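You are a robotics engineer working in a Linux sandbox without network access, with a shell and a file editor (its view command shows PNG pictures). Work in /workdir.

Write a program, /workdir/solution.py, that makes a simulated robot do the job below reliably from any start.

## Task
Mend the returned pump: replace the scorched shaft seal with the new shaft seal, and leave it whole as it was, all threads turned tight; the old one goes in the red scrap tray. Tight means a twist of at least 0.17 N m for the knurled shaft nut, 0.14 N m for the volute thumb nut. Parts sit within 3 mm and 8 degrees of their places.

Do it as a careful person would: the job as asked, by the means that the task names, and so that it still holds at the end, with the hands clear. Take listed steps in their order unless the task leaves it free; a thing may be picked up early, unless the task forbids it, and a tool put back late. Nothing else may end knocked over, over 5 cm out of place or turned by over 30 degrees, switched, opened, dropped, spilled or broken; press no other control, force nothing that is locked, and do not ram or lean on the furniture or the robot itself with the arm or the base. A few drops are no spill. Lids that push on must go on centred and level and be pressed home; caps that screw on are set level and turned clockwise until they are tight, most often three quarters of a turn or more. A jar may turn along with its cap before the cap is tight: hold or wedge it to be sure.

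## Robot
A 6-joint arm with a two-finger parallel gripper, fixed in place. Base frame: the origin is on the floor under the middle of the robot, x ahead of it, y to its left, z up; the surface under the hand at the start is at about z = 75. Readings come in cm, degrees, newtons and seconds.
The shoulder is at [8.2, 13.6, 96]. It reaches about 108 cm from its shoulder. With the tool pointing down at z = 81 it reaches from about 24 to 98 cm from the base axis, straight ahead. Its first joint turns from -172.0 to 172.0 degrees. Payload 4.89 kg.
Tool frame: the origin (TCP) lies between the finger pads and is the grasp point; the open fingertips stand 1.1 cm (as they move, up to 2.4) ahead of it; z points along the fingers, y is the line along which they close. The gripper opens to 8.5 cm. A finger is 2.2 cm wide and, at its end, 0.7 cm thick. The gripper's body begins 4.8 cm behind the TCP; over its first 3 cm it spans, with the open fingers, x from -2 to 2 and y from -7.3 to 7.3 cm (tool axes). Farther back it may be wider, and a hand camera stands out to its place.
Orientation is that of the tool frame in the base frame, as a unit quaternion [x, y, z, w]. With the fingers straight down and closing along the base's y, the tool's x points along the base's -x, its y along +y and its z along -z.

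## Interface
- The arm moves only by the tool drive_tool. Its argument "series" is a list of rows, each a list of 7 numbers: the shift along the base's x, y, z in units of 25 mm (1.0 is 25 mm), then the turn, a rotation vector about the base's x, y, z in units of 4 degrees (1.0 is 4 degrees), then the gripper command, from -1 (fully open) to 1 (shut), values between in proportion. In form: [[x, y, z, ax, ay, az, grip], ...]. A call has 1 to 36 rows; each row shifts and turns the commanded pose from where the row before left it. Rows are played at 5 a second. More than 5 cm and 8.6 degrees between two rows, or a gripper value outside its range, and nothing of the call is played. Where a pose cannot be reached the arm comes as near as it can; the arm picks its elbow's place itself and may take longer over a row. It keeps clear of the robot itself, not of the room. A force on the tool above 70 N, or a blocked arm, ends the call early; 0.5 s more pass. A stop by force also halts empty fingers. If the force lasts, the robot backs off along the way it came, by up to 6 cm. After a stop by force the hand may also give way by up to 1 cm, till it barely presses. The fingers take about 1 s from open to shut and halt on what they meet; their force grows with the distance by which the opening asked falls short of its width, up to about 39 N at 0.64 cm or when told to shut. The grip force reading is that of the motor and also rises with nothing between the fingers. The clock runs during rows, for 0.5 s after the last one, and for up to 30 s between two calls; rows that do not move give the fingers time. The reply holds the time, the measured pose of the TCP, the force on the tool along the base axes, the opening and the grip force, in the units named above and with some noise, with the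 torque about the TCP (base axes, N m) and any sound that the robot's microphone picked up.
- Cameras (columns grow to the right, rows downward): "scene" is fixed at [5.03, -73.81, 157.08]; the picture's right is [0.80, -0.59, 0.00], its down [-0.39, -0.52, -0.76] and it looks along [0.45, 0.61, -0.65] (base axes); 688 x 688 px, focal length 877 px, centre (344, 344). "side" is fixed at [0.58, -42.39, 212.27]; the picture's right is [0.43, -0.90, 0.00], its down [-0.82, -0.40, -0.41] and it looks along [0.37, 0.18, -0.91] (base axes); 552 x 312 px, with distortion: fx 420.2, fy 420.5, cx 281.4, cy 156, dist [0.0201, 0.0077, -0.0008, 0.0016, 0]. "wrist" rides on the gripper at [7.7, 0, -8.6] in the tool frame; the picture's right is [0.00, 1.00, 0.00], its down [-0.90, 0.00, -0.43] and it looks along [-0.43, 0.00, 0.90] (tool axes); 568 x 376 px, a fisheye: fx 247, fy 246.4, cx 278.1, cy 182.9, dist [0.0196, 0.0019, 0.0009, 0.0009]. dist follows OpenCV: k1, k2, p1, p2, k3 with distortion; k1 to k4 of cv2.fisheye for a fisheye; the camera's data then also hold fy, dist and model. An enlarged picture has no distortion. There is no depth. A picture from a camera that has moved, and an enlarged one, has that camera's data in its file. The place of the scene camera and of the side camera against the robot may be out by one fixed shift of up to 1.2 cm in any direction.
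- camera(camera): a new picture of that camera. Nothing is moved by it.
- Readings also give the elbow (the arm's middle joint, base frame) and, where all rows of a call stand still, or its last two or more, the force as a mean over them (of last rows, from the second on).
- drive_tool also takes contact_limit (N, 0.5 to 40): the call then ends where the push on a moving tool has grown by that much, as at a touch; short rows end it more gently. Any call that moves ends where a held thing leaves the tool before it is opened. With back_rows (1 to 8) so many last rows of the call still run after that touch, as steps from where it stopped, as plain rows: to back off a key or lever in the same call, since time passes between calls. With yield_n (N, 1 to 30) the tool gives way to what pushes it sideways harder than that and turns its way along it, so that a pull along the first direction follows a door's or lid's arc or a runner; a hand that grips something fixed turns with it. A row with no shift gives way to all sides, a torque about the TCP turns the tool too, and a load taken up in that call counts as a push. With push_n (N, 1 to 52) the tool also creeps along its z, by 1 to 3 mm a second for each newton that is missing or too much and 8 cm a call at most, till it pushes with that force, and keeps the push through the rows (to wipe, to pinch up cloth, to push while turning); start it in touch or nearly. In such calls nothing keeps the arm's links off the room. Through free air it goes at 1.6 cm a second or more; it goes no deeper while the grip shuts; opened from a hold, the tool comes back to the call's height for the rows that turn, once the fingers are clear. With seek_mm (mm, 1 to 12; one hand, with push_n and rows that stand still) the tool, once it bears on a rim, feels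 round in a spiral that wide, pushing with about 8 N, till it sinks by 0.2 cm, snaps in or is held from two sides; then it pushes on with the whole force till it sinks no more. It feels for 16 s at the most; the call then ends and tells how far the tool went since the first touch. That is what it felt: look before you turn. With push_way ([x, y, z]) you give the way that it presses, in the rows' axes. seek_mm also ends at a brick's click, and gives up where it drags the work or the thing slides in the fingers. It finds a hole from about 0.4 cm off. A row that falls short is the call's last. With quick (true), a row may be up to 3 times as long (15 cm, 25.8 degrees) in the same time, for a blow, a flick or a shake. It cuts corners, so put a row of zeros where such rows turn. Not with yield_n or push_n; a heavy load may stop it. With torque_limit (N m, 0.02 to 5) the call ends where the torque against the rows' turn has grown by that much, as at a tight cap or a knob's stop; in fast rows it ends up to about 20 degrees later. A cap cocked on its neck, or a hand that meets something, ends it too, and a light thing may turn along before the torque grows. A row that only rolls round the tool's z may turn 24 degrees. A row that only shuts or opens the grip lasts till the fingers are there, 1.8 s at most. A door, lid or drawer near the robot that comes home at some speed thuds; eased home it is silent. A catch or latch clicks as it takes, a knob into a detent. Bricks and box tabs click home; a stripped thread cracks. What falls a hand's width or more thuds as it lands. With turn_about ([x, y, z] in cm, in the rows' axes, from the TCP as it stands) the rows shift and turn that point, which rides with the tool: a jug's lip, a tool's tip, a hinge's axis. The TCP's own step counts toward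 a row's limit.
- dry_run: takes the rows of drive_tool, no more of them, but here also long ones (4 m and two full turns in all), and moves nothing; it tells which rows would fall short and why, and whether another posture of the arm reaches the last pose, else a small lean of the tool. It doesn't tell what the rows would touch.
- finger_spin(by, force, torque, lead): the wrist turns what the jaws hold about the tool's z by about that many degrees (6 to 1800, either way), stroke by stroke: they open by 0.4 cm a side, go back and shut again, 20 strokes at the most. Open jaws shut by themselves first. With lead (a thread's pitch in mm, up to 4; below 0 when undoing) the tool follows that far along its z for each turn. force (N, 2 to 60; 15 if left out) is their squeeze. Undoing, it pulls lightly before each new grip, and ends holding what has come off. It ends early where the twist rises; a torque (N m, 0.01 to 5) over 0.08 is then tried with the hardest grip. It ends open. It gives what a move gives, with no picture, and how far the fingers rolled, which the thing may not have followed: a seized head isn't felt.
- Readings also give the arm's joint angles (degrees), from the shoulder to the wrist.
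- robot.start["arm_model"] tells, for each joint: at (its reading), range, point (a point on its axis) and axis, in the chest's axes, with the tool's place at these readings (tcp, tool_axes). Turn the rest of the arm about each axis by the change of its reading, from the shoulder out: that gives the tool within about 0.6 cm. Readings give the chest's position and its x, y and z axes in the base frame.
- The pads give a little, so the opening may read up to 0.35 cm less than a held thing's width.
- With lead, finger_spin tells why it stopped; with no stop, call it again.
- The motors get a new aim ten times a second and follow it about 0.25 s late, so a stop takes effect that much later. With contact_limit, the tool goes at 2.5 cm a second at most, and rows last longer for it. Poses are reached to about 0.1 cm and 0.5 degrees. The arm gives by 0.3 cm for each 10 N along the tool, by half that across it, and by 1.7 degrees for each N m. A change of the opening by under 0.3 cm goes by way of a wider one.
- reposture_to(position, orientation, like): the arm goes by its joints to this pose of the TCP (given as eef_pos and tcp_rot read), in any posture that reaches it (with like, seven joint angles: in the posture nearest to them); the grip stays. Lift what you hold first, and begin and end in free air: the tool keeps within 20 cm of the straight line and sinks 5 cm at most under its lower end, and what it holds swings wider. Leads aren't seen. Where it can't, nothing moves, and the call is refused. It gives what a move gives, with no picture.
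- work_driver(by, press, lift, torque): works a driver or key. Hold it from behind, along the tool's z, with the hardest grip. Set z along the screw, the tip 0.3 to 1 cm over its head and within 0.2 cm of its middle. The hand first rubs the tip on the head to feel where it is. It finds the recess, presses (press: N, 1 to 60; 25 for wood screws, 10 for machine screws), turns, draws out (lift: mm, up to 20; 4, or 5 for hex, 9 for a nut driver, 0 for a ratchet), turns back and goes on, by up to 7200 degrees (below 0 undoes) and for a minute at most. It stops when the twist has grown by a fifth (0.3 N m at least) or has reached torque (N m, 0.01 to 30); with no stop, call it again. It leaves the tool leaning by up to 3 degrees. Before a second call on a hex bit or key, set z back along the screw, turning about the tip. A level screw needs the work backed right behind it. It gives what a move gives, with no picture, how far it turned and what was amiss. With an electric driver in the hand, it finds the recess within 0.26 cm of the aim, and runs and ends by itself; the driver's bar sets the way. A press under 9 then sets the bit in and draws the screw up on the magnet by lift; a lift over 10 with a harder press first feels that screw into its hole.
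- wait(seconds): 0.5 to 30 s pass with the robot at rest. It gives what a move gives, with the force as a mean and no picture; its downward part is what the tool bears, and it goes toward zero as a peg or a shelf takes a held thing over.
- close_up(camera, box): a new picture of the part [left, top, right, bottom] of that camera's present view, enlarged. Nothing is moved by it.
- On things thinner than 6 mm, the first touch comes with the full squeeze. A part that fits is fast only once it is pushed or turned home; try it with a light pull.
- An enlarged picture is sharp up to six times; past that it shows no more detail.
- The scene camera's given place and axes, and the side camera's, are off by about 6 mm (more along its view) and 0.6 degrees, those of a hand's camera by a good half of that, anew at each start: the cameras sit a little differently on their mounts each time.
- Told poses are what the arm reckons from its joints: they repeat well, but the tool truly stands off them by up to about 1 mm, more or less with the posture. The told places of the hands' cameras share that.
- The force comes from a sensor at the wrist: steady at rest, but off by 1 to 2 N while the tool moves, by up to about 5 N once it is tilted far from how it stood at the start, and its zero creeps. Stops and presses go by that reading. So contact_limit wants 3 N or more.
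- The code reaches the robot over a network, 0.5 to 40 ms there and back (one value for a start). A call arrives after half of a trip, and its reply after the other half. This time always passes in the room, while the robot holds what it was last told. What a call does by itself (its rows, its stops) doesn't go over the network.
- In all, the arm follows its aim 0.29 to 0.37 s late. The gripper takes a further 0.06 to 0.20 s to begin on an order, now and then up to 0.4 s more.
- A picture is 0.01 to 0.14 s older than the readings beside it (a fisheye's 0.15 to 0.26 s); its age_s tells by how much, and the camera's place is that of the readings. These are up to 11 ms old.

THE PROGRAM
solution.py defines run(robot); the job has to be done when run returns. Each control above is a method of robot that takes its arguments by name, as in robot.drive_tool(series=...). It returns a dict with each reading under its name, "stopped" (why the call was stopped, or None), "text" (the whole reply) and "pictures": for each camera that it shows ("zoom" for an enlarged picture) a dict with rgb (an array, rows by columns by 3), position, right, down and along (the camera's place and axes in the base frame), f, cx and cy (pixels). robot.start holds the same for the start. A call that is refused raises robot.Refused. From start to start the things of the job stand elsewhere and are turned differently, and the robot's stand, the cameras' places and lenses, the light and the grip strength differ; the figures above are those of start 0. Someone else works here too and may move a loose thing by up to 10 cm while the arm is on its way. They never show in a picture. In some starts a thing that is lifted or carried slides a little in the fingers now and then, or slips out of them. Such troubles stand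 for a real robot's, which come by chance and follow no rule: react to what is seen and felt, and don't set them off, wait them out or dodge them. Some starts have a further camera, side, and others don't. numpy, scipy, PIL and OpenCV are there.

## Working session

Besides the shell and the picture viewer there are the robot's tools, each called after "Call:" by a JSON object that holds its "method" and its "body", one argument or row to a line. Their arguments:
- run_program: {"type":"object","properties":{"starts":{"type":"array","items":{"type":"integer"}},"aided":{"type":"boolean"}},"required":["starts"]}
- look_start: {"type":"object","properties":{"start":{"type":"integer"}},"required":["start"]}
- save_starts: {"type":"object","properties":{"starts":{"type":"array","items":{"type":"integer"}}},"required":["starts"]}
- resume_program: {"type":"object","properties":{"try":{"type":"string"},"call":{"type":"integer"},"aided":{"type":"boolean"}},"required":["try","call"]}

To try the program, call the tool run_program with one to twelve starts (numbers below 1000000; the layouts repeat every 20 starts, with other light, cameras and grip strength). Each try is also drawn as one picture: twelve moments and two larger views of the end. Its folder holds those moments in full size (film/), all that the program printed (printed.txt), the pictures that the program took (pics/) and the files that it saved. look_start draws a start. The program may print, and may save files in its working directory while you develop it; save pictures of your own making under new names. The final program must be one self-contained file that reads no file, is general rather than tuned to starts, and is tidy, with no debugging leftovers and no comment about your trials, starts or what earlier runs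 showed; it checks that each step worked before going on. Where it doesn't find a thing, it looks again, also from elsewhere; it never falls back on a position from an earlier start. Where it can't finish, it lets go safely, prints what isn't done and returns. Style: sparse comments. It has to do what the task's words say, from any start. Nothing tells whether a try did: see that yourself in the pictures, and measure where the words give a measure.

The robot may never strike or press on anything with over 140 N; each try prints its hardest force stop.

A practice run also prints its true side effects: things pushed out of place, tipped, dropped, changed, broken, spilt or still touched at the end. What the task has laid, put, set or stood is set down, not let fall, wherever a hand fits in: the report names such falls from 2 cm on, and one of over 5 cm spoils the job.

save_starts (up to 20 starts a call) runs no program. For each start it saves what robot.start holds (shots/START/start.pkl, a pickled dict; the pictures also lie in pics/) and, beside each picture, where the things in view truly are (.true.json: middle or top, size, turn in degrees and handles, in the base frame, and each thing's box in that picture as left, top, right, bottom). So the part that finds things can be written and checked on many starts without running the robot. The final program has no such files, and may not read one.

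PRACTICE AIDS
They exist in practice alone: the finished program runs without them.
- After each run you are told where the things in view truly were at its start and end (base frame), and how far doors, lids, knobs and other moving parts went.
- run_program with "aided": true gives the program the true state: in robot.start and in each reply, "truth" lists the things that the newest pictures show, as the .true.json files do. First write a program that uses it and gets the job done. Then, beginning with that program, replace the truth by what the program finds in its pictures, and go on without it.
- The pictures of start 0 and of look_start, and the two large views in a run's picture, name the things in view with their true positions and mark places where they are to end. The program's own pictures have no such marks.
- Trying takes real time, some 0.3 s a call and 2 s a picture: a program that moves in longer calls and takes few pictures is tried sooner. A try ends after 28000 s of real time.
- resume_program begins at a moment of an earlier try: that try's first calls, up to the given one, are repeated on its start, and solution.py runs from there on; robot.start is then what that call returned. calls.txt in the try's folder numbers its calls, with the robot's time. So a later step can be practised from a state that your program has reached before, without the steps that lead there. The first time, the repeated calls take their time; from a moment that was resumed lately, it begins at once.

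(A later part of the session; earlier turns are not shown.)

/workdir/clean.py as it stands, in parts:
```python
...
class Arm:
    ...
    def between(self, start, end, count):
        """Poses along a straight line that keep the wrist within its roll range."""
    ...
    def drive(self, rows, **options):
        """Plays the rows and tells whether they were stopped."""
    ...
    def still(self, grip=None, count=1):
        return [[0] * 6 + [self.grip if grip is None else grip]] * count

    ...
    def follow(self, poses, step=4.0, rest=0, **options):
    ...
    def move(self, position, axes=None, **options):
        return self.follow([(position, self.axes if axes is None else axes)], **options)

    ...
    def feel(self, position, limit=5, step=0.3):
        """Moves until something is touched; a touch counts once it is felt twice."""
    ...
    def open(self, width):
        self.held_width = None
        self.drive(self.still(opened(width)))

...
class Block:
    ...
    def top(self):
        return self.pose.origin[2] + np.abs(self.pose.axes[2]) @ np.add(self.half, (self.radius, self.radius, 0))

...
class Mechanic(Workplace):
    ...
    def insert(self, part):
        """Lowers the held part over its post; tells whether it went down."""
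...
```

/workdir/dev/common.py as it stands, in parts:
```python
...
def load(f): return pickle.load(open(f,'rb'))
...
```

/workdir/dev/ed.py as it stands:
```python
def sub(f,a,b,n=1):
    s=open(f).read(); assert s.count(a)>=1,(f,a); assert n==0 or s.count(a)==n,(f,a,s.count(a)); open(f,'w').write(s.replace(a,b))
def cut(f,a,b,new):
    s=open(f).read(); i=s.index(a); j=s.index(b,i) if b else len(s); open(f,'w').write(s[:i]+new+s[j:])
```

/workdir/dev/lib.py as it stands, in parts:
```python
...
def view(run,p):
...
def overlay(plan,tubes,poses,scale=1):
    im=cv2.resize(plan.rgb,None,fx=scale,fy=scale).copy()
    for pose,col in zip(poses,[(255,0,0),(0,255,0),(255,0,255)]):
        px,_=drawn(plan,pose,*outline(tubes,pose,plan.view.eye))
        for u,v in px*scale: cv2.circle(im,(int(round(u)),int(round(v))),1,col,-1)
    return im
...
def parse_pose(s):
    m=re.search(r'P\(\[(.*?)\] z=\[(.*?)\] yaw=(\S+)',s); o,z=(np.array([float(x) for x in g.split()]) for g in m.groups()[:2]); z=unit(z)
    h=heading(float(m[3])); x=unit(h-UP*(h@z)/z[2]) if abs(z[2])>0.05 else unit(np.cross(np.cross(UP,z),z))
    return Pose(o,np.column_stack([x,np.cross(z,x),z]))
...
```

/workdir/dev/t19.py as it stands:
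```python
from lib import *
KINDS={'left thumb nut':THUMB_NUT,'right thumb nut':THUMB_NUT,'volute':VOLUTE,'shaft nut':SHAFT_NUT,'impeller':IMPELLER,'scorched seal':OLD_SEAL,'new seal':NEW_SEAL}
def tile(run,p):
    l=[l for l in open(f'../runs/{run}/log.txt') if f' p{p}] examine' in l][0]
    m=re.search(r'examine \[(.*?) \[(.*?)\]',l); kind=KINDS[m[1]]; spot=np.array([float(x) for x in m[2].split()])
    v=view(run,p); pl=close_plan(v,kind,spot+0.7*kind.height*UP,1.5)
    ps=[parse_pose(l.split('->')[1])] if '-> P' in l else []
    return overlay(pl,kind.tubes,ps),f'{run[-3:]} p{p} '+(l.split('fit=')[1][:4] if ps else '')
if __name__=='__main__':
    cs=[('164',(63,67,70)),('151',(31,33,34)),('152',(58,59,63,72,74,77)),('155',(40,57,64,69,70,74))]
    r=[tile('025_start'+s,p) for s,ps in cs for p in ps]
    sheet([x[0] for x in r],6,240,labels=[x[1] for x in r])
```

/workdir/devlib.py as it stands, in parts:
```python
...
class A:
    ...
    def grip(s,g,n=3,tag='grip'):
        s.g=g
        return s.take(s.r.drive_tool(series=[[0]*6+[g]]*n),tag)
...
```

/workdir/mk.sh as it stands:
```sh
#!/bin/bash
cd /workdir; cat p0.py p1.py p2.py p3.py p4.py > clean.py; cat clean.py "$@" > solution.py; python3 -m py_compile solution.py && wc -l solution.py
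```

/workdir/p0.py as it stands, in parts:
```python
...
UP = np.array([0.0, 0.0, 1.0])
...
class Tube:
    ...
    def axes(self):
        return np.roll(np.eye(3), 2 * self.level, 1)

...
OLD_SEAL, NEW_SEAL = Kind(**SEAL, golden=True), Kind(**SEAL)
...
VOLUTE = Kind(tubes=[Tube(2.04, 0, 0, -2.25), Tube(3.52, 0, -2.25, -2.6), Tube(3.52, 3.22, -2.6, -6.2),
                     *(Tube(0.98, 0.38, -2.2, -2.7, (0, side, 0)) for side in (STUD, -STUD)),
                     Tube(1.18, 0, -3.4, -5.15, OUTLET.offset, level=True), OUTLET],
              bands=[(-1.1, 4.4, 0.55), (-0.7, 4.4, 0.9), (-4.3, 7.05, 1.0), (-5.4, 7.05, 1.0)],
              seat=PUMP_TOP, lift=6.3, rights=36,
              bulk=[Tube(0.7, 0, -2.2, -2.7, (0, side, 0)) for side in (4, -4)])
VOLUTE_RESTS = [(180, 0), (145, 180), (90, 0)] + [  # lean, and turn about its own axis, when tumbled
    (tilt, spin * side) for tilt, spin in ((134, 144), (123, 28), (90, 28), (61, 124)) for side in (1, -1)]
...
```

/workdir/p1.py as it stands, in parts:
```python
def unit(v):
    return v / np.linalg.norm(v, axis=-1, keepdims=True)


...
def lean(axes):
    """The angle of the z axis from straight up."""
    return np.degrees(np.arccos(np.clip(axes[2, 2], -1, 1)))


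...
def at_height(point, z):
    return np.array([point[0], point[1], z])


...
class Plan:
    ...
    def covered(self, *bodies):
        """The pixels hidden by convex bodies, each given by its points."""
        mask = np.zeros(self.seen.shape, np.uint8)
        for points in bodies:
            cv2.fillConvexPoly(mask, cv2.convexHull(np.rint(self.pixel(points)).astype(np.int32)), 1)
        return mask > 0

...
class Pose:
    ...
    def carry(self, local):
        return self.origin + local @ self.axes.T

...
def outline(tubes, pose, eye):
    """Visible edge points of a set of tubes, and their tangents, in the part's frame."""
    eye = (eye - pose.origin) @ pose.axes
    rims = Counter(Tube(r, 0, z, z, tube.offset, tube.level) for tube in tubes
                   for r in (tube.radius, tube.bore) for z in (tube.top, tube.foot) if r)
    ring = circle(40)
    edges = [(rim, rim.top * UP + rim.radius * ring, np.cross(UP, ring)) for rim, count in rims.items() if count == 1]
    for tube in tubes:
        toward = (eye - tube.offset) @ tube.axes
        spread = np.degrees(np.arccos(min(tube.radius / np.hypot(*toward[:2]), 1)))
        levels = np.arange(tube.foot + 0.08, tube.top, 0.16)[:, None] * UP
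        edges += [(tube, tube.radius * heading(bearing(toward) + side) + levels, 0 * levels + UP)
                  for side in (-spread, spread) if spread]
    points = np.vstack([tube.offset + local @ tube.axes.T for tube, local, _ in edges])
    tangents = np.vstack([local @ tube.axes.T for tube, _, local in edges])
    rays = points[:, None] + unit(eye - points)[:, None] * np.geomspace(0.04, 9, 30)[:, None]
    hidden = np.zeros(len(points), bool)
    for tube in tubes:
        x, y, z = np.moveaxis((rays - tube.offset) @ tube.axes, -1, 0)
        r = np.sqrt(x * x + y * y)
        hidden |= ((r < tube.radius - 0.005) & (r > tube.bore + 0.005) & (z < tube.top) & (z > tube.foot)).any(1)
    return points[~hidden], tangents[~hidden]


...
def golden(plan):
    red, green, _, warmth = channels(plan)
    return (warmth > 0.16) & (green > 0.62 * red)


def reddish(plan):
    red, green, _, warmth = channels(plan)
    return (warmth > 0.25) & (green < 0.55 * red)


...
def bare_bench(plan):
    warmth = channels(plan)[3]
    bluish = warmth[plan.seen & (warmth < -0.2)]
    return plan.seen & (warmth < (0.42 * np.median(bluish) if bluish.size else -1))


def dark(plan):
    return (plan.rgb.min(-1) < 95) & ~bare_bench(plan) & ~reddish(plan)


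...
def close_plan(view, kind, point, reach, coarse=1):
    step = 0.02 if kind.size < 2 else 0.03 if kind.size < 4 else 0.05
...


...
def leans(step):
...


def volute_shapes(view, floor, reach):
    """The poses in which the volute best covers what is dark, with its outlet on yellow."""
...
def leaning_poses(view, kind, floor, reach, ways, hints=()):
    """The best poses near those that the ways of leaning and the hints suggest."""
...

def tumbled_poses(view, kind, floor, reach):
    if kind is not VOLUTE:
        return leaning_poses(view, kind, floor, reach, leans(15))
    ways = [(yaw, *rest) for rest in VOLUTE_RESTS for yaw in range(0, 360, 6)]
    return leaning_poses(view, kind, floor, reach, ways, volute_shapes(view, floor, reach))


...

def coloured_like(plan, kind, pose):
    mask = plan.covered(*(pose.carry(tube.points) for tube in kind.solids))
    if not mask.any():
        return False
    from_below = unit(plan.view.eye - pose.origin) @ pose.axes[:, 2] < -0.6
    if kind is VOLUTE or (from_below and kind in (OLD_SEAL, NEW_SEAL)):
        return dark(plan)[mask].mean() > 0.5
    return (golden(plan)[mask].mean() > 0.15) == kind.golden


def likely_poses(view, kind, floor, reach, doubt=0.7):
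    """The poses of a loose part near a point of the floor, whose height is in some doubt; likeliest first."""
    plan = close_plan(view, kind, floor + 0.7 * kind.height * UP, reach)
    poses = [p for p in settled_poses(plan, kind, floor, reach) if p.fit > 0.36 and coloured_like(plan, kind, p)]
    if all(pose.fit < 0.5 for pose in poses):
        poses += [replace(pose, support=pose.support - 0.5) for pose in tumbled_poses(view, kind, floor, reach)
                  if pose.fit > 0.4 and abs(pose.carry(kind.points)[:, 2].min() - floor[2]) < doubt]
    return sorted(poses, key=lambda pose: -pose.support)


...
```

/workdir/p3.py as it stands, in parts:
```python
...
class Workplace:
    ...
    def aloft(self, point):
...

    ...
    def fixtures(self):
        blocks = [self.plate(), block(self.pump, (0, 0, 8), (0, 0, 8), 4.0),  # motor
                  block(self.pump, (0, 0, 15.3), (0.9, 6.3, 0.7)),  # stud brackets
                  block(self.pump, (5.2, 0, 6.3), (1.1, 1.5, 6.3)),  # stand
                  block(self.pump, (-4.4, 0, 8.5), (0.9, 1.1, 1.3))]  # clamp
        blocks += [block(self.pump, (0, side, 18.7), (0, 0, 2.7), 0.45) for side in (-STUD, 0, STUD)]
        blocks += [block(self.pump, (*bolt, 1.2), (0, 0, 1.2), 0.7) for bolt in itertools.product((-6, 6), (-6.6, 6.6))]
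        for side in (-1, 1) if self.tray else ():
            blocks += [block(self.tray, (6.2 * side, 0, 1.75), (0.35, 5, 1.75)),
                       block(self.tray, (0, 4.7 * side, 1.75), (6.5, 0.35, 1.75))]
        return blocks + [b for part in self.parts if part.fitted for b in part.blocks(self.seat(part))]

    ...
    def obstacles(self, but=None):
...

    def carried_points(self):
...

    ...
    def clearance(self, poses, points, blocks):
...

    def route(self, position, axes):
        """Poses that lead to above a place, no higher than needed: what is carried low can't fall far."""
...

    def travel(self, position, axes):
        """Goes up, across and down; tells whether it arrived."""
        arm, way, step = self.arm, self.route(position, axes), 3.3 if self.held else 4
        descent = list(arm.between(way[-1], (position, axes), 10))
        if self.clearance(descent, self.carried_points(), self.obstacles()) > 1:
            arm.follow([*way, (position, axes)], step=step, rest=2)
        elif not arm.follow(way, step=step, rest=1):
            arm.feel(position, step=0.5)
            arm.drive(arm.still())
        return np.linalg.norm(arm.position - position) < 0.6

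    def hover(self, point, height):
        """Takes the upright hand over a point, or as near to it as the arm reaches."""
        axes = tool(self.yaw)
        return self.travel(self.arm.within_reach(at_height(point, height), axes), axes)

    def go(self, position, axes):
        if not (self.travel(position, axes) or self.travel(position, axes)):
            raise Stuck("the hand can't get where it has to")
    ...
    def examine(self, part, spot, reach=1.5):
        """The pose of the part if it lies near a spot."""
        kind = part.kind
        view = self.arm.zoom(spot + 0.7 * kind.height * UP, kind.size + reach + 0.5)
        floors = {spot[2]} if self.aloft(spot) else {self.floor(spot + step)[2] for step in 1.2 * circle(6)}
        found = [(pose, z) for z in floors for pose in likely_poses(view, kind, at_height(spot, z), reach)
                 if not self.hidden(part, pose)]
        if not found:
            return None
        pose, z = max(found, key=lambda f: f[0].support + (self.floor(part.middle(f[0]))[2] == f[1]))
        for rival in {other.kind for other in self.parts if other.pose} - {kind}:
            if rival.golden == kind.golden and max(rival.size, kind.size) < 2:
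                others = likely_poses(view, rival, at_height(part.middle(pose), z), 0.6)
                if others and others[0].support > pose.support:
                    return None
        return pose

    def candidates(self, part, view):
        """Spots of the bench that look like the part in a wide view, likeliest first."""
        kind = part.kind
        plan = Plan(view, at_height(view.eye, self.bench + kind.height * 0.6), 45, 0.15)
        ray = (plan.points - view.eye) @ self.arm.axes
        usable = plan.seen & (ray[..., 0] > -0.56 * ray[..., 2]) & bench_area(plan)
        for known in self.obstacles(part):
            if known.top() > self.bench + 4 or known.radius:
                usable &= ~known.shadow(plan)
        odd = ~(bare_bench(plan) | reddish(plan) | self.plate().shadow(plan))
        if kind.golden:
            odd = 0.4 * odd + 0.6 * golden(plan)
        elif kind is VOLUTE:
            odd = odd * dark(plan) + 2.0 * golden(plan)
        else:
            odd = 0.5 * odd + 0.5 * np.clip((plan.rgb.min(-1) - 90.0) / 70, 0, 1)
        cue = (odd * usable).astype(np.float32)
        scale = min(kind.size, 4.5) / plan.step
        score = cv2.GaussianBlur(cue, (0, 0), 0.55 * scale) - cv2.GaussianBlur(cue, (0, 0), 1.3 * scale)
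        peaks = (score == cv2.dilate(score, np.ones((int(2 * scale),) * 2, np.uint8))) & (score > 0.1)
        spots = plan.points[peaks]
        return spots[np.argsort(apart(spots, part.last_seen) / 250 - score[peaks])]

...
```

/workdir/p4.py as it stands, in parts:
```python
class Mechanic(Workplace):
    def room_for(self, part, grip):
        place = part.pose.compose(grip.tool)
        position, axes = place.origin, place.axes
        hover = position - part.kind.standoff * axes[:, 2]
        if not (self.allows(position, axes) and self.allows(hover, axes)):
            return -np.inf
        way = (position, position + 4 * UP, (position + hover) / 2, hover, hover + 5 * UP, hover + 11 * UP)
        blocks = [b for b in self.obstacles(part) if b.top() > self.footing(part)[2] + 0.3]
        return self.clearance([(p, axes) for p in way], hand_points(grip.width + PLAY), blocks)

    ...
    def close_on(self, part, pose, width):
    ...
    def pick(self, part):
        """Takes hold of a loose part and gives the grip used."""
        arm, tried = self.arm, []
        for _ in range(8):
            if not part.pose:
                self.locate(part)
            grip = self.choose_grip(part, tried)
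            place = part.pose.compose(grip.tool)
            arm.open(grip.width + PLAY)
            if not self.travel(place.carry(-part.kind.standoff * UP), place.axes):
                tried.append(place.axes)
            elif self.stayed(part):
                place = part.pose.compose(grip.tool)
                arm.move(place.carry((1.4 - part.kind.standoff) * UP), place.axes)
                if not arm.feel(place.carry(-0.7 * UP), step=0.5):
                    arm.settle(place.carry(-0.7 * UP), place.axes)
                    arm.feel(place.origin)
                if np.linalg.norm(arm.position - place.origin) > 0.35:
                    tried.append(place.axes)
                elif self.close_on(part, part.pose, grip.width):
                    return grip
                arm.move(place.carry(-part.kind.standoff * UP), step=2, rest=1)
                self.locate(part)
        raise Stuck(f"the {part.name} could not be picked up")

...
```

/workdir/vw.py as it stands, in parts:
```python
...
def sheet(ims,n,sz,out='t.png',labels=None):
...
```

```bash
cd /workdir && cp p?.py bak/ && cat > dev/e9.py <<'E'
from ed import *
sub('p1.py','''    edges = [(rim, rim.top * UP + rim.radius * ring, np.cross(UP, ring)) for rim, count in rims.items() if count == 1]
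''','''    edges = []
    for rim in (rim for rim, count in rims.items() if count == 1):
        toward = unit((eye - rim.offset) @ rim.axes - rim.top * UP)
        edge_on = abs(toward[2]) < 0.2
        if not edge_on or any(rim.radius == tube.radius for tube in tubes):
            arc = ring[ring @ toward > 0.3] if edge_on else ring
            edges.append((rim, rim.top * UP + rim.radius * arc, np.cross(UP, arc)))
''')
cut('p1.py','def coloured_like','def likely_poses','''def coloured_like(plan, kind, pose):
    body, head = (plan.covered(*(pose.carry(tube.points) for tube in tubes)) for tubes in (kind.solids, kind.tubes[:1]))
    if not head.any() or (bare_bench(plan) | reddish(plan))[body].mean() > BG:
        return False
    from_below = unit(plan.view.eye - pose.origin) @ pose.axes[:, 2] < -0.6
    if kind is VOLUTE or (from_below and kind in (OLD_SEAL, NEW_SEAL)):
        return dark(plan)[body].mean() > 0.5
    return (golden(plan)[head].mean() > 0.15) == kind.golden


''')
sub('p0.py','PLAY = ','BG = 1.1\nPLAY = ')
E
python3 dev/e9.py && ./mk.sh && cd dev && cat > t20.py <<'E'
from lib import *
from t19 import KINDS
import time,os,multiprocessing as mp
cv2.setNumThreads(1)
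def cases():
    for run in sorted(os.listdir('../runs')):
        if not run.startswith(('021','024','025')): continue
        ls=open(f'../runs/{run}/log.txt').readlines()
        for i,l in enumerate(ls):
            m=re.search(r' p(\d+)\] examine \[(.*?) \[(.*?)\] ?([\d.]*)\] -> (P|None)',l)
            if not m or m[2]=='volute': continue
            special=run=='025_start164' and int(m[1]) in (63,67,70)
            if m[5]=='None' and not special: continue
            old=None if special else parse_pose(l.split('->')[1]); fit=0 if special else float(l.split('fit=')[1][:4])
            if old and lean(old.axes)<1 and (i%9 or fit>0.7) and fit>0.55: continue
            yield run,int(m[1]),m[2],np.array([float(x) for x in m[3].split()]),float(m[4] or 1.5),old,fit
def work(c):
    run,p,name,spot,reach,old,fit=c; kind=KINDS[name]; v=view(run,p)
    ps=likely_poses(v,kind,spot,reach); pl=close_plan(v,kind,spot+0.7*kind.height*UP,1.5)
    q=ps[0] if ps else None; bg=g=0
    if q:
        body=pl.covered(*(q.carry(t.points) for t in kind.solids)); bg=(bare_bench(pl)|reddish(pl))[body].mean() if body.any() else 1
    return dict(run=run,p=p,name=name,old=old,fit=fit,new=q,bg=bg,im=overlay(pl,kind.tubes,ps[:1]))
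if __name__=='__main__':
    cs=list(cases()); print(len(cs))
    with mp.Pool(2) as P: r=P.map(work,cs,4)
    pickle.dump(r,open('ex.pkl','wb'))
E
time python3 t20.py
```

```text
1561 solution.py
207
real	2m44.868s
user	5m14.728s
sys	0m5.483s
```

```bash
cd /workdir/dev && cat > t21.py <<'E'
from lib import *
r=pickle.load(open('ex.pkl','rb'))
lost=[x for x in r if not x['new']]
print('lost',[(x['run'][-3:],x['p'],x['name'][-8:],x['fit']) for x in lost])
k=[x for x in r if x['new']]
k.sort(key=lambda x:x['new'].fit)
print('bg sorted',sorted((round(float(x['bg']),2),x['run'][-3:],x['p']) for x in k)[-25:])
sel=k[:32]
sheet([x['im'] for x in sel],8,180,labels=[f"{x['run'][-3:]}p{x['p']} {x['fit']:.2f}>{x['new'].fit:.2f} b{x['bg']:.1f}" for x in sel])
E
python3 t21.py
```

```text
lost [('146', 82, 'haft nut', 0.58), ('146', 87, 'haft nut', 0.52), ('146', 93, 'haft nut', 0.59), ('153', 123, 'impeller', 0.44), ('152', 58, 'haft nut', 0.54), ('152', 59, 'haft nut', 0.39), ('152', 63, 'haft nut', 0.54), ('152', 74, 'haft nut', 0.43), ('152', 77, 'haft nut', 0.55), ('152', 83, 'haft nut', 0.43), ('152', 92, 'haft nut', 0.45), ('152', 95, 'haft nut', 0.55), ('155', 40, 'haft nut', 0.43), ('155', 43, 'haft nut', 0.36), ('155', 57, 'haft nut', 0.44), ('155', 64, 'haft nut', 0.47), ('155', 69, 'haft nut', 0.49), ('155', 70, 'haft nut', 0.54), ('155', 74, 'haft nut', 0.53), ('156', 104, 'haft nut', 0.44), ('156', 108, 'haft nut', 0.4), ('157', 71, 'haft nut', 0.42), ('164', 70, 'hed seal', 0)]
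bg sorted [(0.22, '146', 86), (0.23, '146', 81), (0.23, '159', 124), (0.23, '160', 60), (0.23, '160', 61), (0.23, '164', 67), (0.25, '113', 72), (0.26, '149', 75), (0.26, '156', 114), (0.27, '149', 66), (0.28, '149', 69), (0.28, '149', 72), (0.28, '149', 78), (0.28, '149', 81), (0.28, '149', 84), (0.28, '149', 87), (0.28, '164', 63), (0.33, '160', 107), (0.5, '152', 72), (0.51, '153', 150), (0.73, '152', 96), (0.74, '146', 88), (0.9, '155', 66), (0.96, '152', 69), (0.98, '155', 71)]
```

View /workdir/dev/t.png

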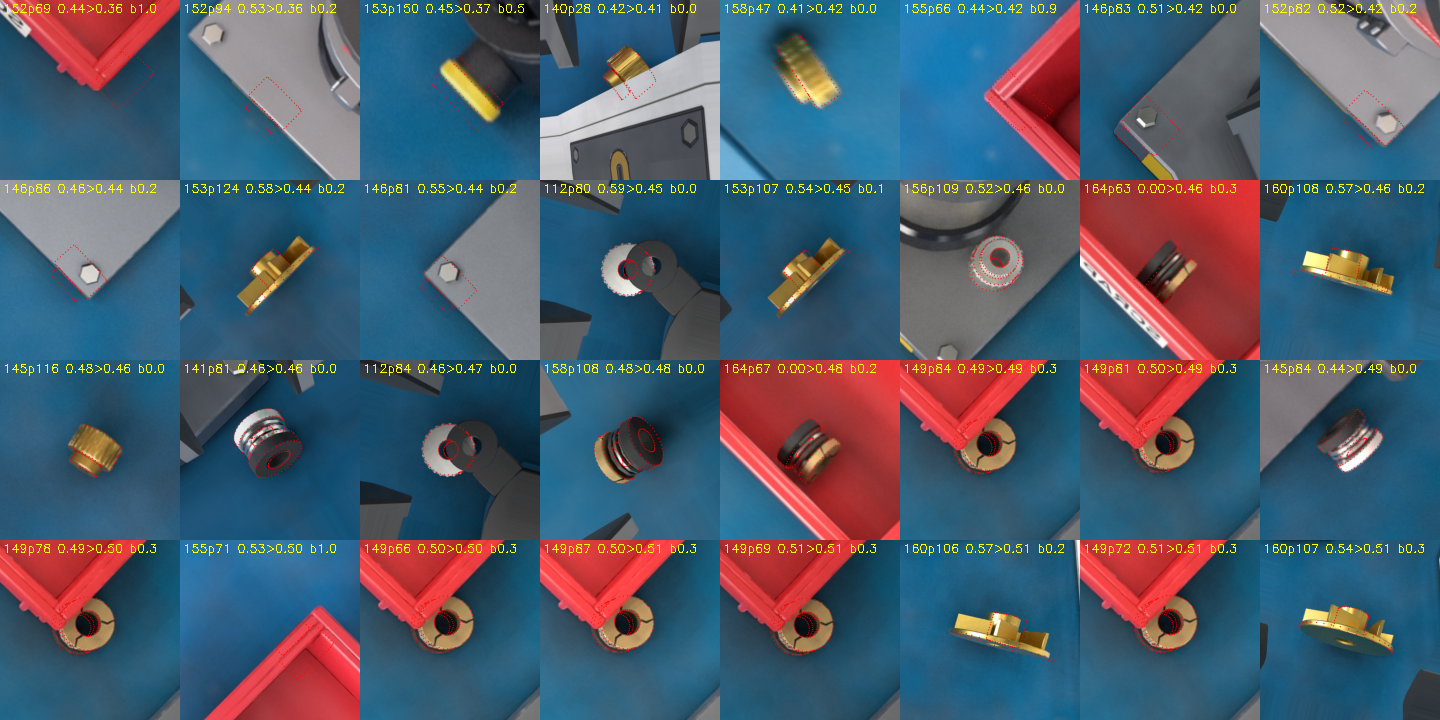

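```bash
cd /workdir && cat > dev/e10.py <<'E'
from ed import *
sub('p0.py','BG = 1.1\n','')
sub('p1.py','.mean() > BG:','.mean() > 0.45:')
sub('p1.py','''def tumbled_poses(view, kind, floor, reach):
    if kind is not VOLUTE:
        return leaning_poses(view, kind, floor, reach, leans(15))
    ways = [(yaw, *rest) for rest in VOLUTE_RESTS for yaw in range(0, 360, 6)]
    return leaning_poses(view, kind, floor, reach, ways, volute_shapes(view, floor, reach))
''','''def tumbled_poses(view, kind, floor, reach, hints):
    if kind is not VOLUTE:
        return leaning_poses(view, kind, floor, reach, leans(15), hints)
    ways = [(yaw, *rest) for rest in VOLUTE_RESTS for yaw in range(0, 360, 6)]
    return leaning_poses(view, kind, floor, reach, ways, [*hints, *volute_shapes(view, floor, reach)])
''')
sub('p1.py','def likely_poses(view, kind, floor, reach, doubt=0.7):','def likely_poses(view, kind, floor, reach, doubt=0.7, hints=()):')
sub('p1.py','''        poses += [replace(pose, support=pose.support - 0.5) for pose in tumbled_poses(view, kind, floor, reach)
''','''        poses += [replace(pose, support=pose.support - 0.5) for pose in tumbled_poses(view, kind, floor, reach, hints)
''')
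sub('p3.py','''        found = [(pose, z) for z in floors for pose in likely_poses(view, kind, at_height(spot, z), reach)
''','''        hints = [part.pose] if part.pose else []
        found = [(pose, z) for z in floors for pose in likely_poses(view, kind, at_height(spot, z), reach, hints=hints)
''')
sub('p3.py','if known.top() > self.bench + 4 or known.radius:','if known.top() > self.bench + 1.5 or known.radius:')
sub('p3.py','(0, 0, 1.2), 0.7) for bolt','(0, 0, 1.2), 0.9) for bolt')
cut('p3.py','    def travel(','    def hover(','''    def travel(self, position, axes):
        """Goes up, across and down, feeling its way where there is little room; tells whether it arrived."""
        arm, way, step = self.arm, self.route(position, axes), 3.3 if self.held else 4

        def roomy(start, end, margin):
            return self.clearance(list(arm.between(start, end, 10)), self.carried_points(), self.obstacles()) > margin

        if way[0][0][2] > arm.position[2] + 7 and not roomy((arm.position + 6 * UP, arm.axes), way[0], 0.2):
            if arm.feel(way[0][0], limit=10, step=0.5):
                return False
        if roomy(way[-1], (position, axes), 1):
            arm.follow([*way, (position, axes)], step=step, rest=2)
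        elif not arm.follow(way, step=step, rest=1):
            arm.feel(position, step=0.5)
            arm.drive(arm.still())
        return np.linalg.norm(arm.position - position) < 0.6

''')
sub('p4.py','''        way = (position, position + 4 * UP, (position + hover) / 2, hover, hover + 5 * UP, hover + 11 * UP)
''','''        way = [position, (position + hover) / 2, *(hover + rise * UP for rise in range(0, 21, 4))]
''')
sub('p4.py','''                elif self.close_on(part, part.pose, grip.width):
                    return grip
''','''                elif self.close_on(part, part.pose, grip.width):
                    if lean(place.axes) < 170 and not self.aloft(place.origin):
                        arm.move(place.carry(-part.kind.standoff * UP) + 0.5 * UP, step=0.5, contact_limit=15)
                    return grip
''')
E
python3 dev/e10.py && ./mk.sh && grep -c "search_pump\|aloft" p3.py && cd dev && cat > t22.py <<'E'
from lib import *
from t19 import tile
r=[tile(a,p) for a,p in (('025_start156',104),('025_start156',108),('024_start153',123),('025_start157',71))]
v=view('025_start151',34); hint=parse_pose([l for l in open('../runs/025_start151/log.txt') if 'p33] examine' in l][0].split('->')[1])
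ps=likely_poses(v,VOLUTE,np.array([39.77,-55.35,74.97]),1.5,hints=[hint]); print([(p.origin,p.fit) for p in ps])
r.append((overlay(close_plan(v,VOLUTE,np.array([39.77,-55.35,79]),1.5),VOLUTE.tubes,ps[:1]),'151'))
sheet([x[0] for x in r],5,240,labels=[x[1] for x in r])
E
python3 t22.py; grep -h "locate \[volute" -B2 ../runs/025_*/log.txt | grep -c . ; grep -h "close_on \[\(volute\|.*nut\|impeller\|.*seal\) P(\[[^]]* \(8[89]\|9[0-9]\)\.[0-9]* *\] z=\[[^]]*\] yaw=[^ ]* fit=0.[1-9]" ../runs/02[45]_*/log.txt | sed 's/  */ /g' | cut -c1-140
```

```text
1569 solution.py
8
[(array([ 39.39, -58.32,  77.66]), 0.4335392069274063)]
131
 [415 c207 p45] close_on [volute P([ 36.86 -54.81 97.98] z=[ 0.37 -0.28 0.88] yaw=-49.8 fit=0.50) 4.4] -> True 
 [776 c367 p82] close_on [new seal P([ 27.58 -52.83 92.87] z=[ 0.17 -0.02 0.99] yaw=52.1 fit=0.78) 2.6] -> True 
 [696 c263 p78] close_on [volute P([ 24.75 -57.76 94.78] z=[0.79 0.42 0.44] yaw=168.8 fit=0.50) 4.4] -> True 
 [1544 c691 p153] close_on [volute P([ 22.34 -55.97 96.31] z=[0.04 0.74 0.67] yaw=-34.3 fit=0.54) 4.4] -> True 
 [981 c489 p100] close_on [new seal P([ 35.89 -58.31 92.77] z=[ 0.02 -0.02 1. ] yaw=0.2 fit=0.60) 2.6] -> True 
 [446 c222 p50] close_on [right thumb nut P([ 25.29 -63.59 96.48] z=[-0.41 -0.74 0.54] yaw=-126.9 fit=0.59) 2.2] -> True 
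 [980 c460 p104] close_on [scorched seal P([ 26.24 -63.19 92.83] z=[0. 0.01 1. ] yaw=0.1 fit=0.66) 2.6] -> True 
 [401 c176 p37] close_on [volute P([ 21.97 -62.1 98.16] z=[ 0.26 -0.34 0.9 ] yaw=-42.0 fit=0.59) 4.4] -> True 
 [342 c166 p38] close_on [right thumb nut P([ 23.88 -64.37 98.77] z=[0.04 0.03 1. ] yaw=0.0 fit=0.74) 2.2] -> True 
```

View /workdir/dev/t.png

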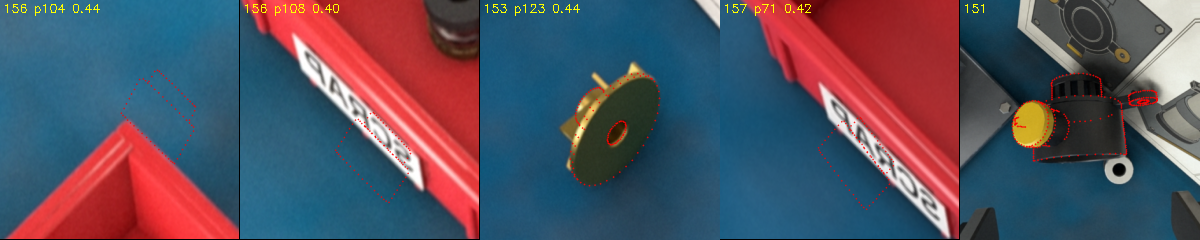

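```bash
cd /workdir && python3 - <<'E'
import sys; sys.path.insert(0,'dev')
from ed import *
sub('p1.py','''    return (golden(plan)[head].mean() > 0.15) == kind.golden
''','''    return any(golden(plan)[mask].mean() > 0.15 for mask in (head, body)) == kind.golden
''')
E
./mk.sh dev/tail.py
```

```text
1647 solution.py
```

Call:
{"method": "run_program", "body": {
  "starts": [301,303,305,306,308,309,312,313,314,316,318,319]
}}

```text
start 301: the program ran to its end; ended at 1232 s after 734 calls; force stops 0; side effects: none; picture: runs/026_start301/film.png
truly, at the start (base frame, cm): new shaft seal middle [36.9, -57.4, 75.9], turned -169.0 degrees; pump volute middle [23.2, -62.8, 94.1], turned -135.0 degrees; knurled shaft nut middle [24.0, -63.6, 95.4], turned -135.0 degrees; volute thumb nut middle [27.9, -59.8, 95.8], turned -135.0 degrees; volute thumb nut middle [20.2, -67.5, 95.8], turned -135.0 degrees; red scrap tray top [14.8, -84.1, 75.4], turned -135.0 degrees
truly, at the end (base frame, cm): new shaft seal middle [24.0, -63.6, 91.9], turned -170.0 degrees; pump volute middle [23.3, -62.9, 94.1], turned -135.0 degrees; volute thumb nut middle [27.9, -59.8, 95.8], turned -149.0 degrees; volute thumb nut middle [20.2, -67.5, 95.8], turned -133.0 degrees; scorched shaft seal middle [14.6, -84.0, 76.3], turned -135.0 degrees; red scrap tray top [14.8, -84.1, 75.4], turned -135.0 degrees; red scrap tray middle [14.8, -84.1, 76.7], turned -135.0 degrees
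Done: the pump has its new seal and all three nuts are tight.

start 303: the program ran to its end; ended at 1240 s after 741 calls; force stops 0; side effects: none; picture: runs/026_start303/film.png
truly, at the start (base frame, cm): new shaft seal middle [26.6, -43.2, 75.9], turned -17.0 degrees; pump volute middle [19.7, -52.2, 94.1], turned -135.0 degrees; volute thumb nut middle [24.3, -49.2, 95.8], turned -135.0 degrees; volute thumb nut middle [16.7, -56.9, 95.8], turned -135.0 degrees; red scrap tray top [11.3, -73.5, 75.4], turned -135.0 degrees
truly, at the end (base frame, cm): new shaft seal middle [20.5, -53.0, 91.9], turned -19.0 degrees; pump volute middle [19.7, -52.2, 94.1], turned -135.0 degrees; volute thumb nut middle [24.3, -49.2, 95.8], turned -149.0 degrees; volute thumb nut middle [16.7, -56.9, 95.8], turned -130.0 degrees; scorched shaft seal middle [11.2, -73.4, 76.3], turned -135.0 degrees; red scrap tray top [11.3, -73.5, 75.4], turned -135.0 degrees; red scrap tray middle [11.3, -73.5, 76.7], turned -135.0 degrees; leaflet middle [52.1, -59.3, 88.3], turned -133.0 degrees
Done: the pump has its new seal and all three nuts are tight.

start 305: the program ran to its end; ended at 1926 s after 1075 calls; force stops 0; side effects: none; picture: runs/026_start305/film.png
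truly, at the start (base frame, cm): new shaft seal middle [27.4, -42.9, 75.9], turned 175.0 degrees; pump volute middle [19.7, -52.2, 94.1], turned -135.0 degrees; volute thumb nut middle [24.3, -49.2, 95.8], turned -135.0 degrees; volute thumb nut middle [16.7, -56.9, 95.8], turned -135.0 degrees; red scrap tray top [11.3, -73.5, 75.4], turned -135.0 degrees
truly, at the end (base frame, cm): new shaft seal middle [20.5, -53.0, 91.9], turned -174.0 degrees; pump volute middle [19.7, -52.2, 94.1], turned -135.0 degrees; volute thumb nut middle [24.3, -49.2, 95.8], turned -145.0 degrees; volute thumb nut middle [16.7, -56.9, 95.8], turned -126.0 degrees; scorched shaft seal middle [11.3, -73.5, 76.3], turned -128.0 degrees; red scrap tray top [11.3, -73.5, 75.4], turned -135.0 degrees; red scrap tray middle [11.3, -73.5, 76.7], turned -135.0 degrees; leaflet middle [52.2, -55.0, 88.3], turned -139.0 degrees
Done: the pump has its new seal and all three nuts are tight.

start 306: the program ran to its end; ended at 1092 s after 642 calls; force stops 0; side effects: none; picture: runs/026_start306/film.png
truly, at the start (base frame, cm): new shaft seal middle [33.6, -40.0, 75.9], turned -139.0 degrees; pump volute middle [19.7, -52.2, 94.1], turned -135.0 degrees; knurled shaft nut middle [20.5, -53.0, 95.4], turned -135.0 degrees; volute thumb nut middle [24.3, -49.2, 95.8], turned -135.0 degrees; volute thumb nut middle [16.7, -56.9, 95.8], turned -135.0 degrees; red scrap tray top [11.3, -73.5, 75.4], turned -135.0 degrees; leaflet middle [46.3, -51.9, 88.3], turned -130.0 degrees
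truly, at the end (base frame, cm): new shaft seal middle [20.5, -53.0, 91.9], turned -140.0 degrees; pump volute middle [19.7, -52.2, 94.1], turned -135.0 degrees; knurled shaft nut middle [20.5, -53.0, 95.4], turned -162.0 degrees; volute thumb nut middle [-8.7, -20.2, 5.7], turned 87.0 degrees; volute thumb nut middle [55.9, -23.3, 75.8], turned -100.0 degrees; scorched shaft seal middle [11.2, -73.4, 76.3], turned -122.0 degrees; red scrap tray top [11.3, -73.5, 75.4], turned -135.0 degrees
Stopped: the left thumb nut was not found. Not done: fit the left thumb nut; fit the right thumb nut; tighten the thumb nuts.

start 308: the program ran to its end; ended at 1180 s after 700 calls; force stops 0; side effects: none; picture: runs/026_start308/film.png
truly, at the start (base frame, cm): new shaft seal middle [17.3, -42.4, 75.9], turned -141.0 degrees; pump volute middle [23.2, -55.8, 94.1], turned -135.0 degrees; knurled shaft nut middle [24.0, -56.6, 95.4], turned -135.0 degrees; volute thumb nut middle [27.9, -52.8, 95.8], turned -135.0 degrees; volute thumb nut middle [20.2, -60.4, 95.8], turned -135.0 degrees; red scrap tray top [14.8, -77.1, 75.4], turned -135.0 degrees; leaflet middle [48.8, -63.8, 88.3], turned -138.0 degrees
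truly, at the end (base frame, cm): new shaft seal middle [24.0, -56.6, 91.9], turned -142.0 degrees; pump volute middle [23.3, -55.8, 94.1], turned -135.0 degrees; knurled shaft nut middle [24.0, -56.6, 95.4], turned -135.0 degrees; volute thumb nut middle [27.9, -52.8, 95.8], turned -152.0 degrees; volute thumb nut middle [20.2, -60.4, 95.8], turned -132.0 degrees; scorched shaft seal middle [14.7, -77.1, 76.3], turned -133.0 degrees; red scrap tray top [14.8, -77.1, 75.4], turned -135.0 degrees; red scrap tray middle [14.8, -77.1, 76.7], turned -135.0 degrees; leaflet middle [48.8, -63.8, 88.3], turned -138.0 degrees
Done: the pump has its new seal and all three nuts are tight.

start 309: the program ran to its end; ended at 1242 s after 707 calls; force stops 0; side effects: none; picture: runs/026_start309/film.png
truly, at the start (base frame, cm): new shaft seal middle [33.5, -56.8, 75.9], turned 22.0 degrees; pump volute middle [16.2, -62.8, 94.1], turned -135.0 degrees; knurled shaft nut middle [17.0, -63.6, 95.4], turned -135.0 degrees; volute thumb nut middle [20.8, -59.8, 95.8], turned -135.0 degrees; volute thumb nut middle [13.2, -67.5, 95.8], turned -135.0 degrees; red scrap tray top [7.8, -84.1, 75.4], turned -135.0 degrees
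truly, at the end (base frame, cm): new shaft seal middle [16.9, -63.7, 91.9], turned 19.0 degrees; pump volute middle [16.2, -62.8, 94.1], turned -135.0 degrees; knurled shaft nut middle [17.0, -63.6, 95.4], turned -129.0 degrees; volute thumb nut middle [20.8, -59.8, 95.8], turned -135.0 degrees; volute thumb nut middle [13.2, -67.5, 95.8], turned -123.0 degrees; scorched shaft seal middle [7.8, -84.1, 76.3], turned -135.0 degrees; red scrap tray top [7.8, -84.1, 75.4], turned -135.0 degrees; red scrap tray middle [7.8, -84.1, 76.7], turned -135.0 degrees; leaflet middle [45.3, -70.8, 88.3], turned -133.0 degrees
Done: the pump has its new seal and all three nuts are tight.

start 312: the program ran to its end; ended at 1174 s after 700 calls; force stops 0; side effects: none; picture: runs/026_start312/film.png
truly, at the start (base frame, cm): new shaft seal middle [34.5, -81.9, 75.9], turned 75.0 degrees; pump volute middle [26.7, -66.4, 94.1], turned -135.0 degrees; volute thumb nut middle [31.4, -63.4, 95.8], turned -135.0 degrees; volute thumb nut middle [23.7, -71.0, 95.8], turned -135.0 degrees; red scrap tray top [18.4, -87.7, 75.4], turned -135.0 degrees
truly, at the end (base frame, cm): new shaft seal middle [27.5, -67.2, 91.9], turned 74.0 degrees; pump volute middle [26.8, -66.3, 94.1], turned -135.0 degrees; volute thumb nut middle [31.4, -63.4, 95.8], turned -152.0 degrees; volute thumb nut middle [23.7, -71.0, 95.8], turned -134.0 degrees; scorched shaft seal middle [18.3, -87.6, 76.3], turned -135.0 degrees; red scrap tray top [18.4, -87.7, 75.4], turned -135.0 degrees; red scrap tray middle [18.4, -87.7, 76.7], turned -135.0 degrees
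Done: the pump has its new seal and all three nuts are tight.

start 313: the program ran to its end; ended at 1359 s after 824 calls; force stops 0; side effects: none; picture: runs/026_start313/film.png
truly, at the start (base frame, cm): new shaft seal middle [30.2, -41.1, 75.9], turned 100.0 degrees; pump volute middle [33.8, -52.2, 94.1], turned -135.0 degrees; volute thumb nut middle [38.5, -49.2, 95.8], turned -135.0 degrees; volute thumb nut middle [30.8, -56.9, 95.8], turned -135.0 degrees; red scrap tray top [25.4, -73.5, 75.4], turned -135.0 degrees
truly, at the end (base frame, cm): new shaft seal middle [34.6, -53.1, 91.9], turned 100.0 degrees; pump volute middle [33.8, -52.3, 94.1], turned -136.0 degrees; volute thumb nut middle [38.5, -49.2, 95.8], turned -161.0 degrees; volute thumb nut middle [30.8, -56.9, 95.8], turned -148.0 degrees; scorched shaft seal middle [25.3, -73.5, 76.3], turned -135.0 degrees; red scrap tray top [25.4, -73.5, 75.4], turned -135.0 degrees; red scrap tray middle [25.4, -73.5, 76.7], turned -135.0 degrees
Done: the pump has its new seal and all three nuts are tight.

start 314: the program ran to its end; ended at 1169 s after 703 calls; force stops 0; side effects: none; picture: runs/026_start314/film.png
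truly, at the start (base frame, cm): new shaft seal middle [42.1, -46.1, 75.9], turned -179.0 degrees; pump volute middle [26.8, -45.2, 94.1], turned -135.0 degrees; volute thumb nut middle [31.4, -42.2, 95.8], turned -135.0 degrees; volute thumb nut middle [23.7, -49.8, 95.8], turned -135.0 degrees; red scrap tray top [18.4, -66.5, 75.4], turned -135.0 degrees
truly, at the end (base frame, cm): new shaft seal middle [27.6, -46.0, 91.9], turned -180.0 degrees; pump volute middle [26.8, -45.2, 94.1], turned -135.0 degrees; volute thumb nut middle [31.4, -42.2, 95.8], turned -156.0 degrees; volute thumb nut middle [23.7, -49.8, 95.8], turned -128.0 degrees; scorched shaft seal middle [18.3, -66.4, 76.3], turned -135.0 degrees; red scrap tray top [18.4, -66.5, 75.4], turned -135.0 degrees; red scrap tray middle [18.4, -66.5, 76.7], turned -135.0 degrees
Done: the pump has its new seal and all three nuts are tight.

start 316: the program ran to its end; ended at 1117 s after 696 calls; force stops 0; side effects: none; picture: runs/026_start316/film.png
truly, at the start (base frame, cm): new shaft seal middle [41.3, -39.6, 75.9], turned 89.0 degrees; pump volute middle [23.2, -55.8, 94.1], turned -135.0 degrees; volute thumb nut middle [27.8, -52.8, 95.8], turned -135.0 degrees; volute thumb nut middle [20.2, -60.4, 95.8], turned -135.0 degrees; red scrap tray top [14.8, -77.1, 75.4], turned -135.0 degrees
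truly, at the end (base frame, cm): new shaft seal middle [24.0, -56.6, 91.9], turned 87.0 degrees; pump volute middle [23.2, -55.8, 94.1], turned -135.0 degrees; volute thumb nut middle [27.8, -52.8, 95.8], turned -152.0 degrees; volute thumb nut middle [20.2, -60.4, 95.8], turned -133.0 degrees; scorched shaft seal middle [14.7, -77.0, 76.3], turned -127.0 degrees; red scrap tray top [14.8, -77.1, 75.4], turned -135.0 degrees; red scrap tray middle [14.8, -77.1, 76.7], turned -135.0 degrees; leaflet middle [55.4, -65.3, 88.3], turned -127.0 degrees
Done: the pump has its new seal and all three nuts are tight.

start 318: the program ran to its end; ended at 1254 s after 736 calls; force stops 0; side effects: none; picture: runs/026_start318/film.png
truly, at the start (base frame, cm): new shaft seal middle [25.7, -56.0, 75.9], turned -59.0 degrees; pump volute middle [16.2, -62.8, 94.1], turned -135.0 degrees; volute thumb nut middle [20.8, -59.8, 95.8], turned -135.0 degrees; volute thumb nut middle [13.2, -67.5, 95.8], turned -135.0 degrees; red scrap tray top [7.8, -84.1, 75.4], turned -135.0 degrees
truly, at the end (base frame, cm): new shaft seal middle [17.0, -63.6, 91.9], turned -48.0 degrees; pump volute middle [16.2, -62.8, 94.1], turned -135.0 degrees; volute thumb nut middle [20.8, -59.8, 95.8], turned -141.0 degrees; volute thumb nut middle [13.2, -67.5, 95.8], turned -120.0 degrees; scorched shaft seal middle [7.7, -84.1, 76.3], turned -135.0 degrees; red scrap tray top [7.8, -84.1, 75.4], turned -135.0 degrees; red scrap tray middle [7.8, -84.1, 76.7], turned -135.0 degrees; leaflet middle [45.3, -69.8, 88.3], turned -134.0 degrees
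Done: the pump has its new seal and all three nuts are tight.

start 319: the program ran to its end; ended at 1181 s after 716 calls; force stops 0; side effects: none; picture: runs/026_start319/film.png
truly, at the start (base frame, cm): new shaft seal middle [46.3, -45.8, 75.9], turned -42.0 degrees; pump volute middle [33.8, -59.3, 94.1], turned -135.0 degrees; volute thumb nut middle [38.5, -56.3, 95.8], turned -135.0 degrees; volute thumb nut middle [30.8, -63.9, 95.8], turned -135.0 degrees; red scrap tray top [24.2, -70.4, 75.4], turned -22.0 degrees
truly, at the end (base frame, cm): new shaft seal middle [34.6, -60.1, 91.9], turned -45.0 degrees; pump volute middle [33.9, -59.3, 94.1], turned -135.0 degrees; volute thumb nut middle [38.5, -56.3, 95.8], turned -152.0 degrees; volute thumb nut middle [30.8, -63.9, 95.8], turned -144.0 degrees; scorched shaft seal middle [24.3, -70.3, 76.3], turned -169.0 degrees; red scrap tray top [24.2, -70.4, 75.4], turned -21.0 degrees; red scrap tray middle [24.2, -70.4, 76.7], turned -21.0 degrees; leaflet middle [60.8, -70.0, 88.3], turned -140.0 degrees
Done: the pump has its new seal and all three nuts are tight.
```

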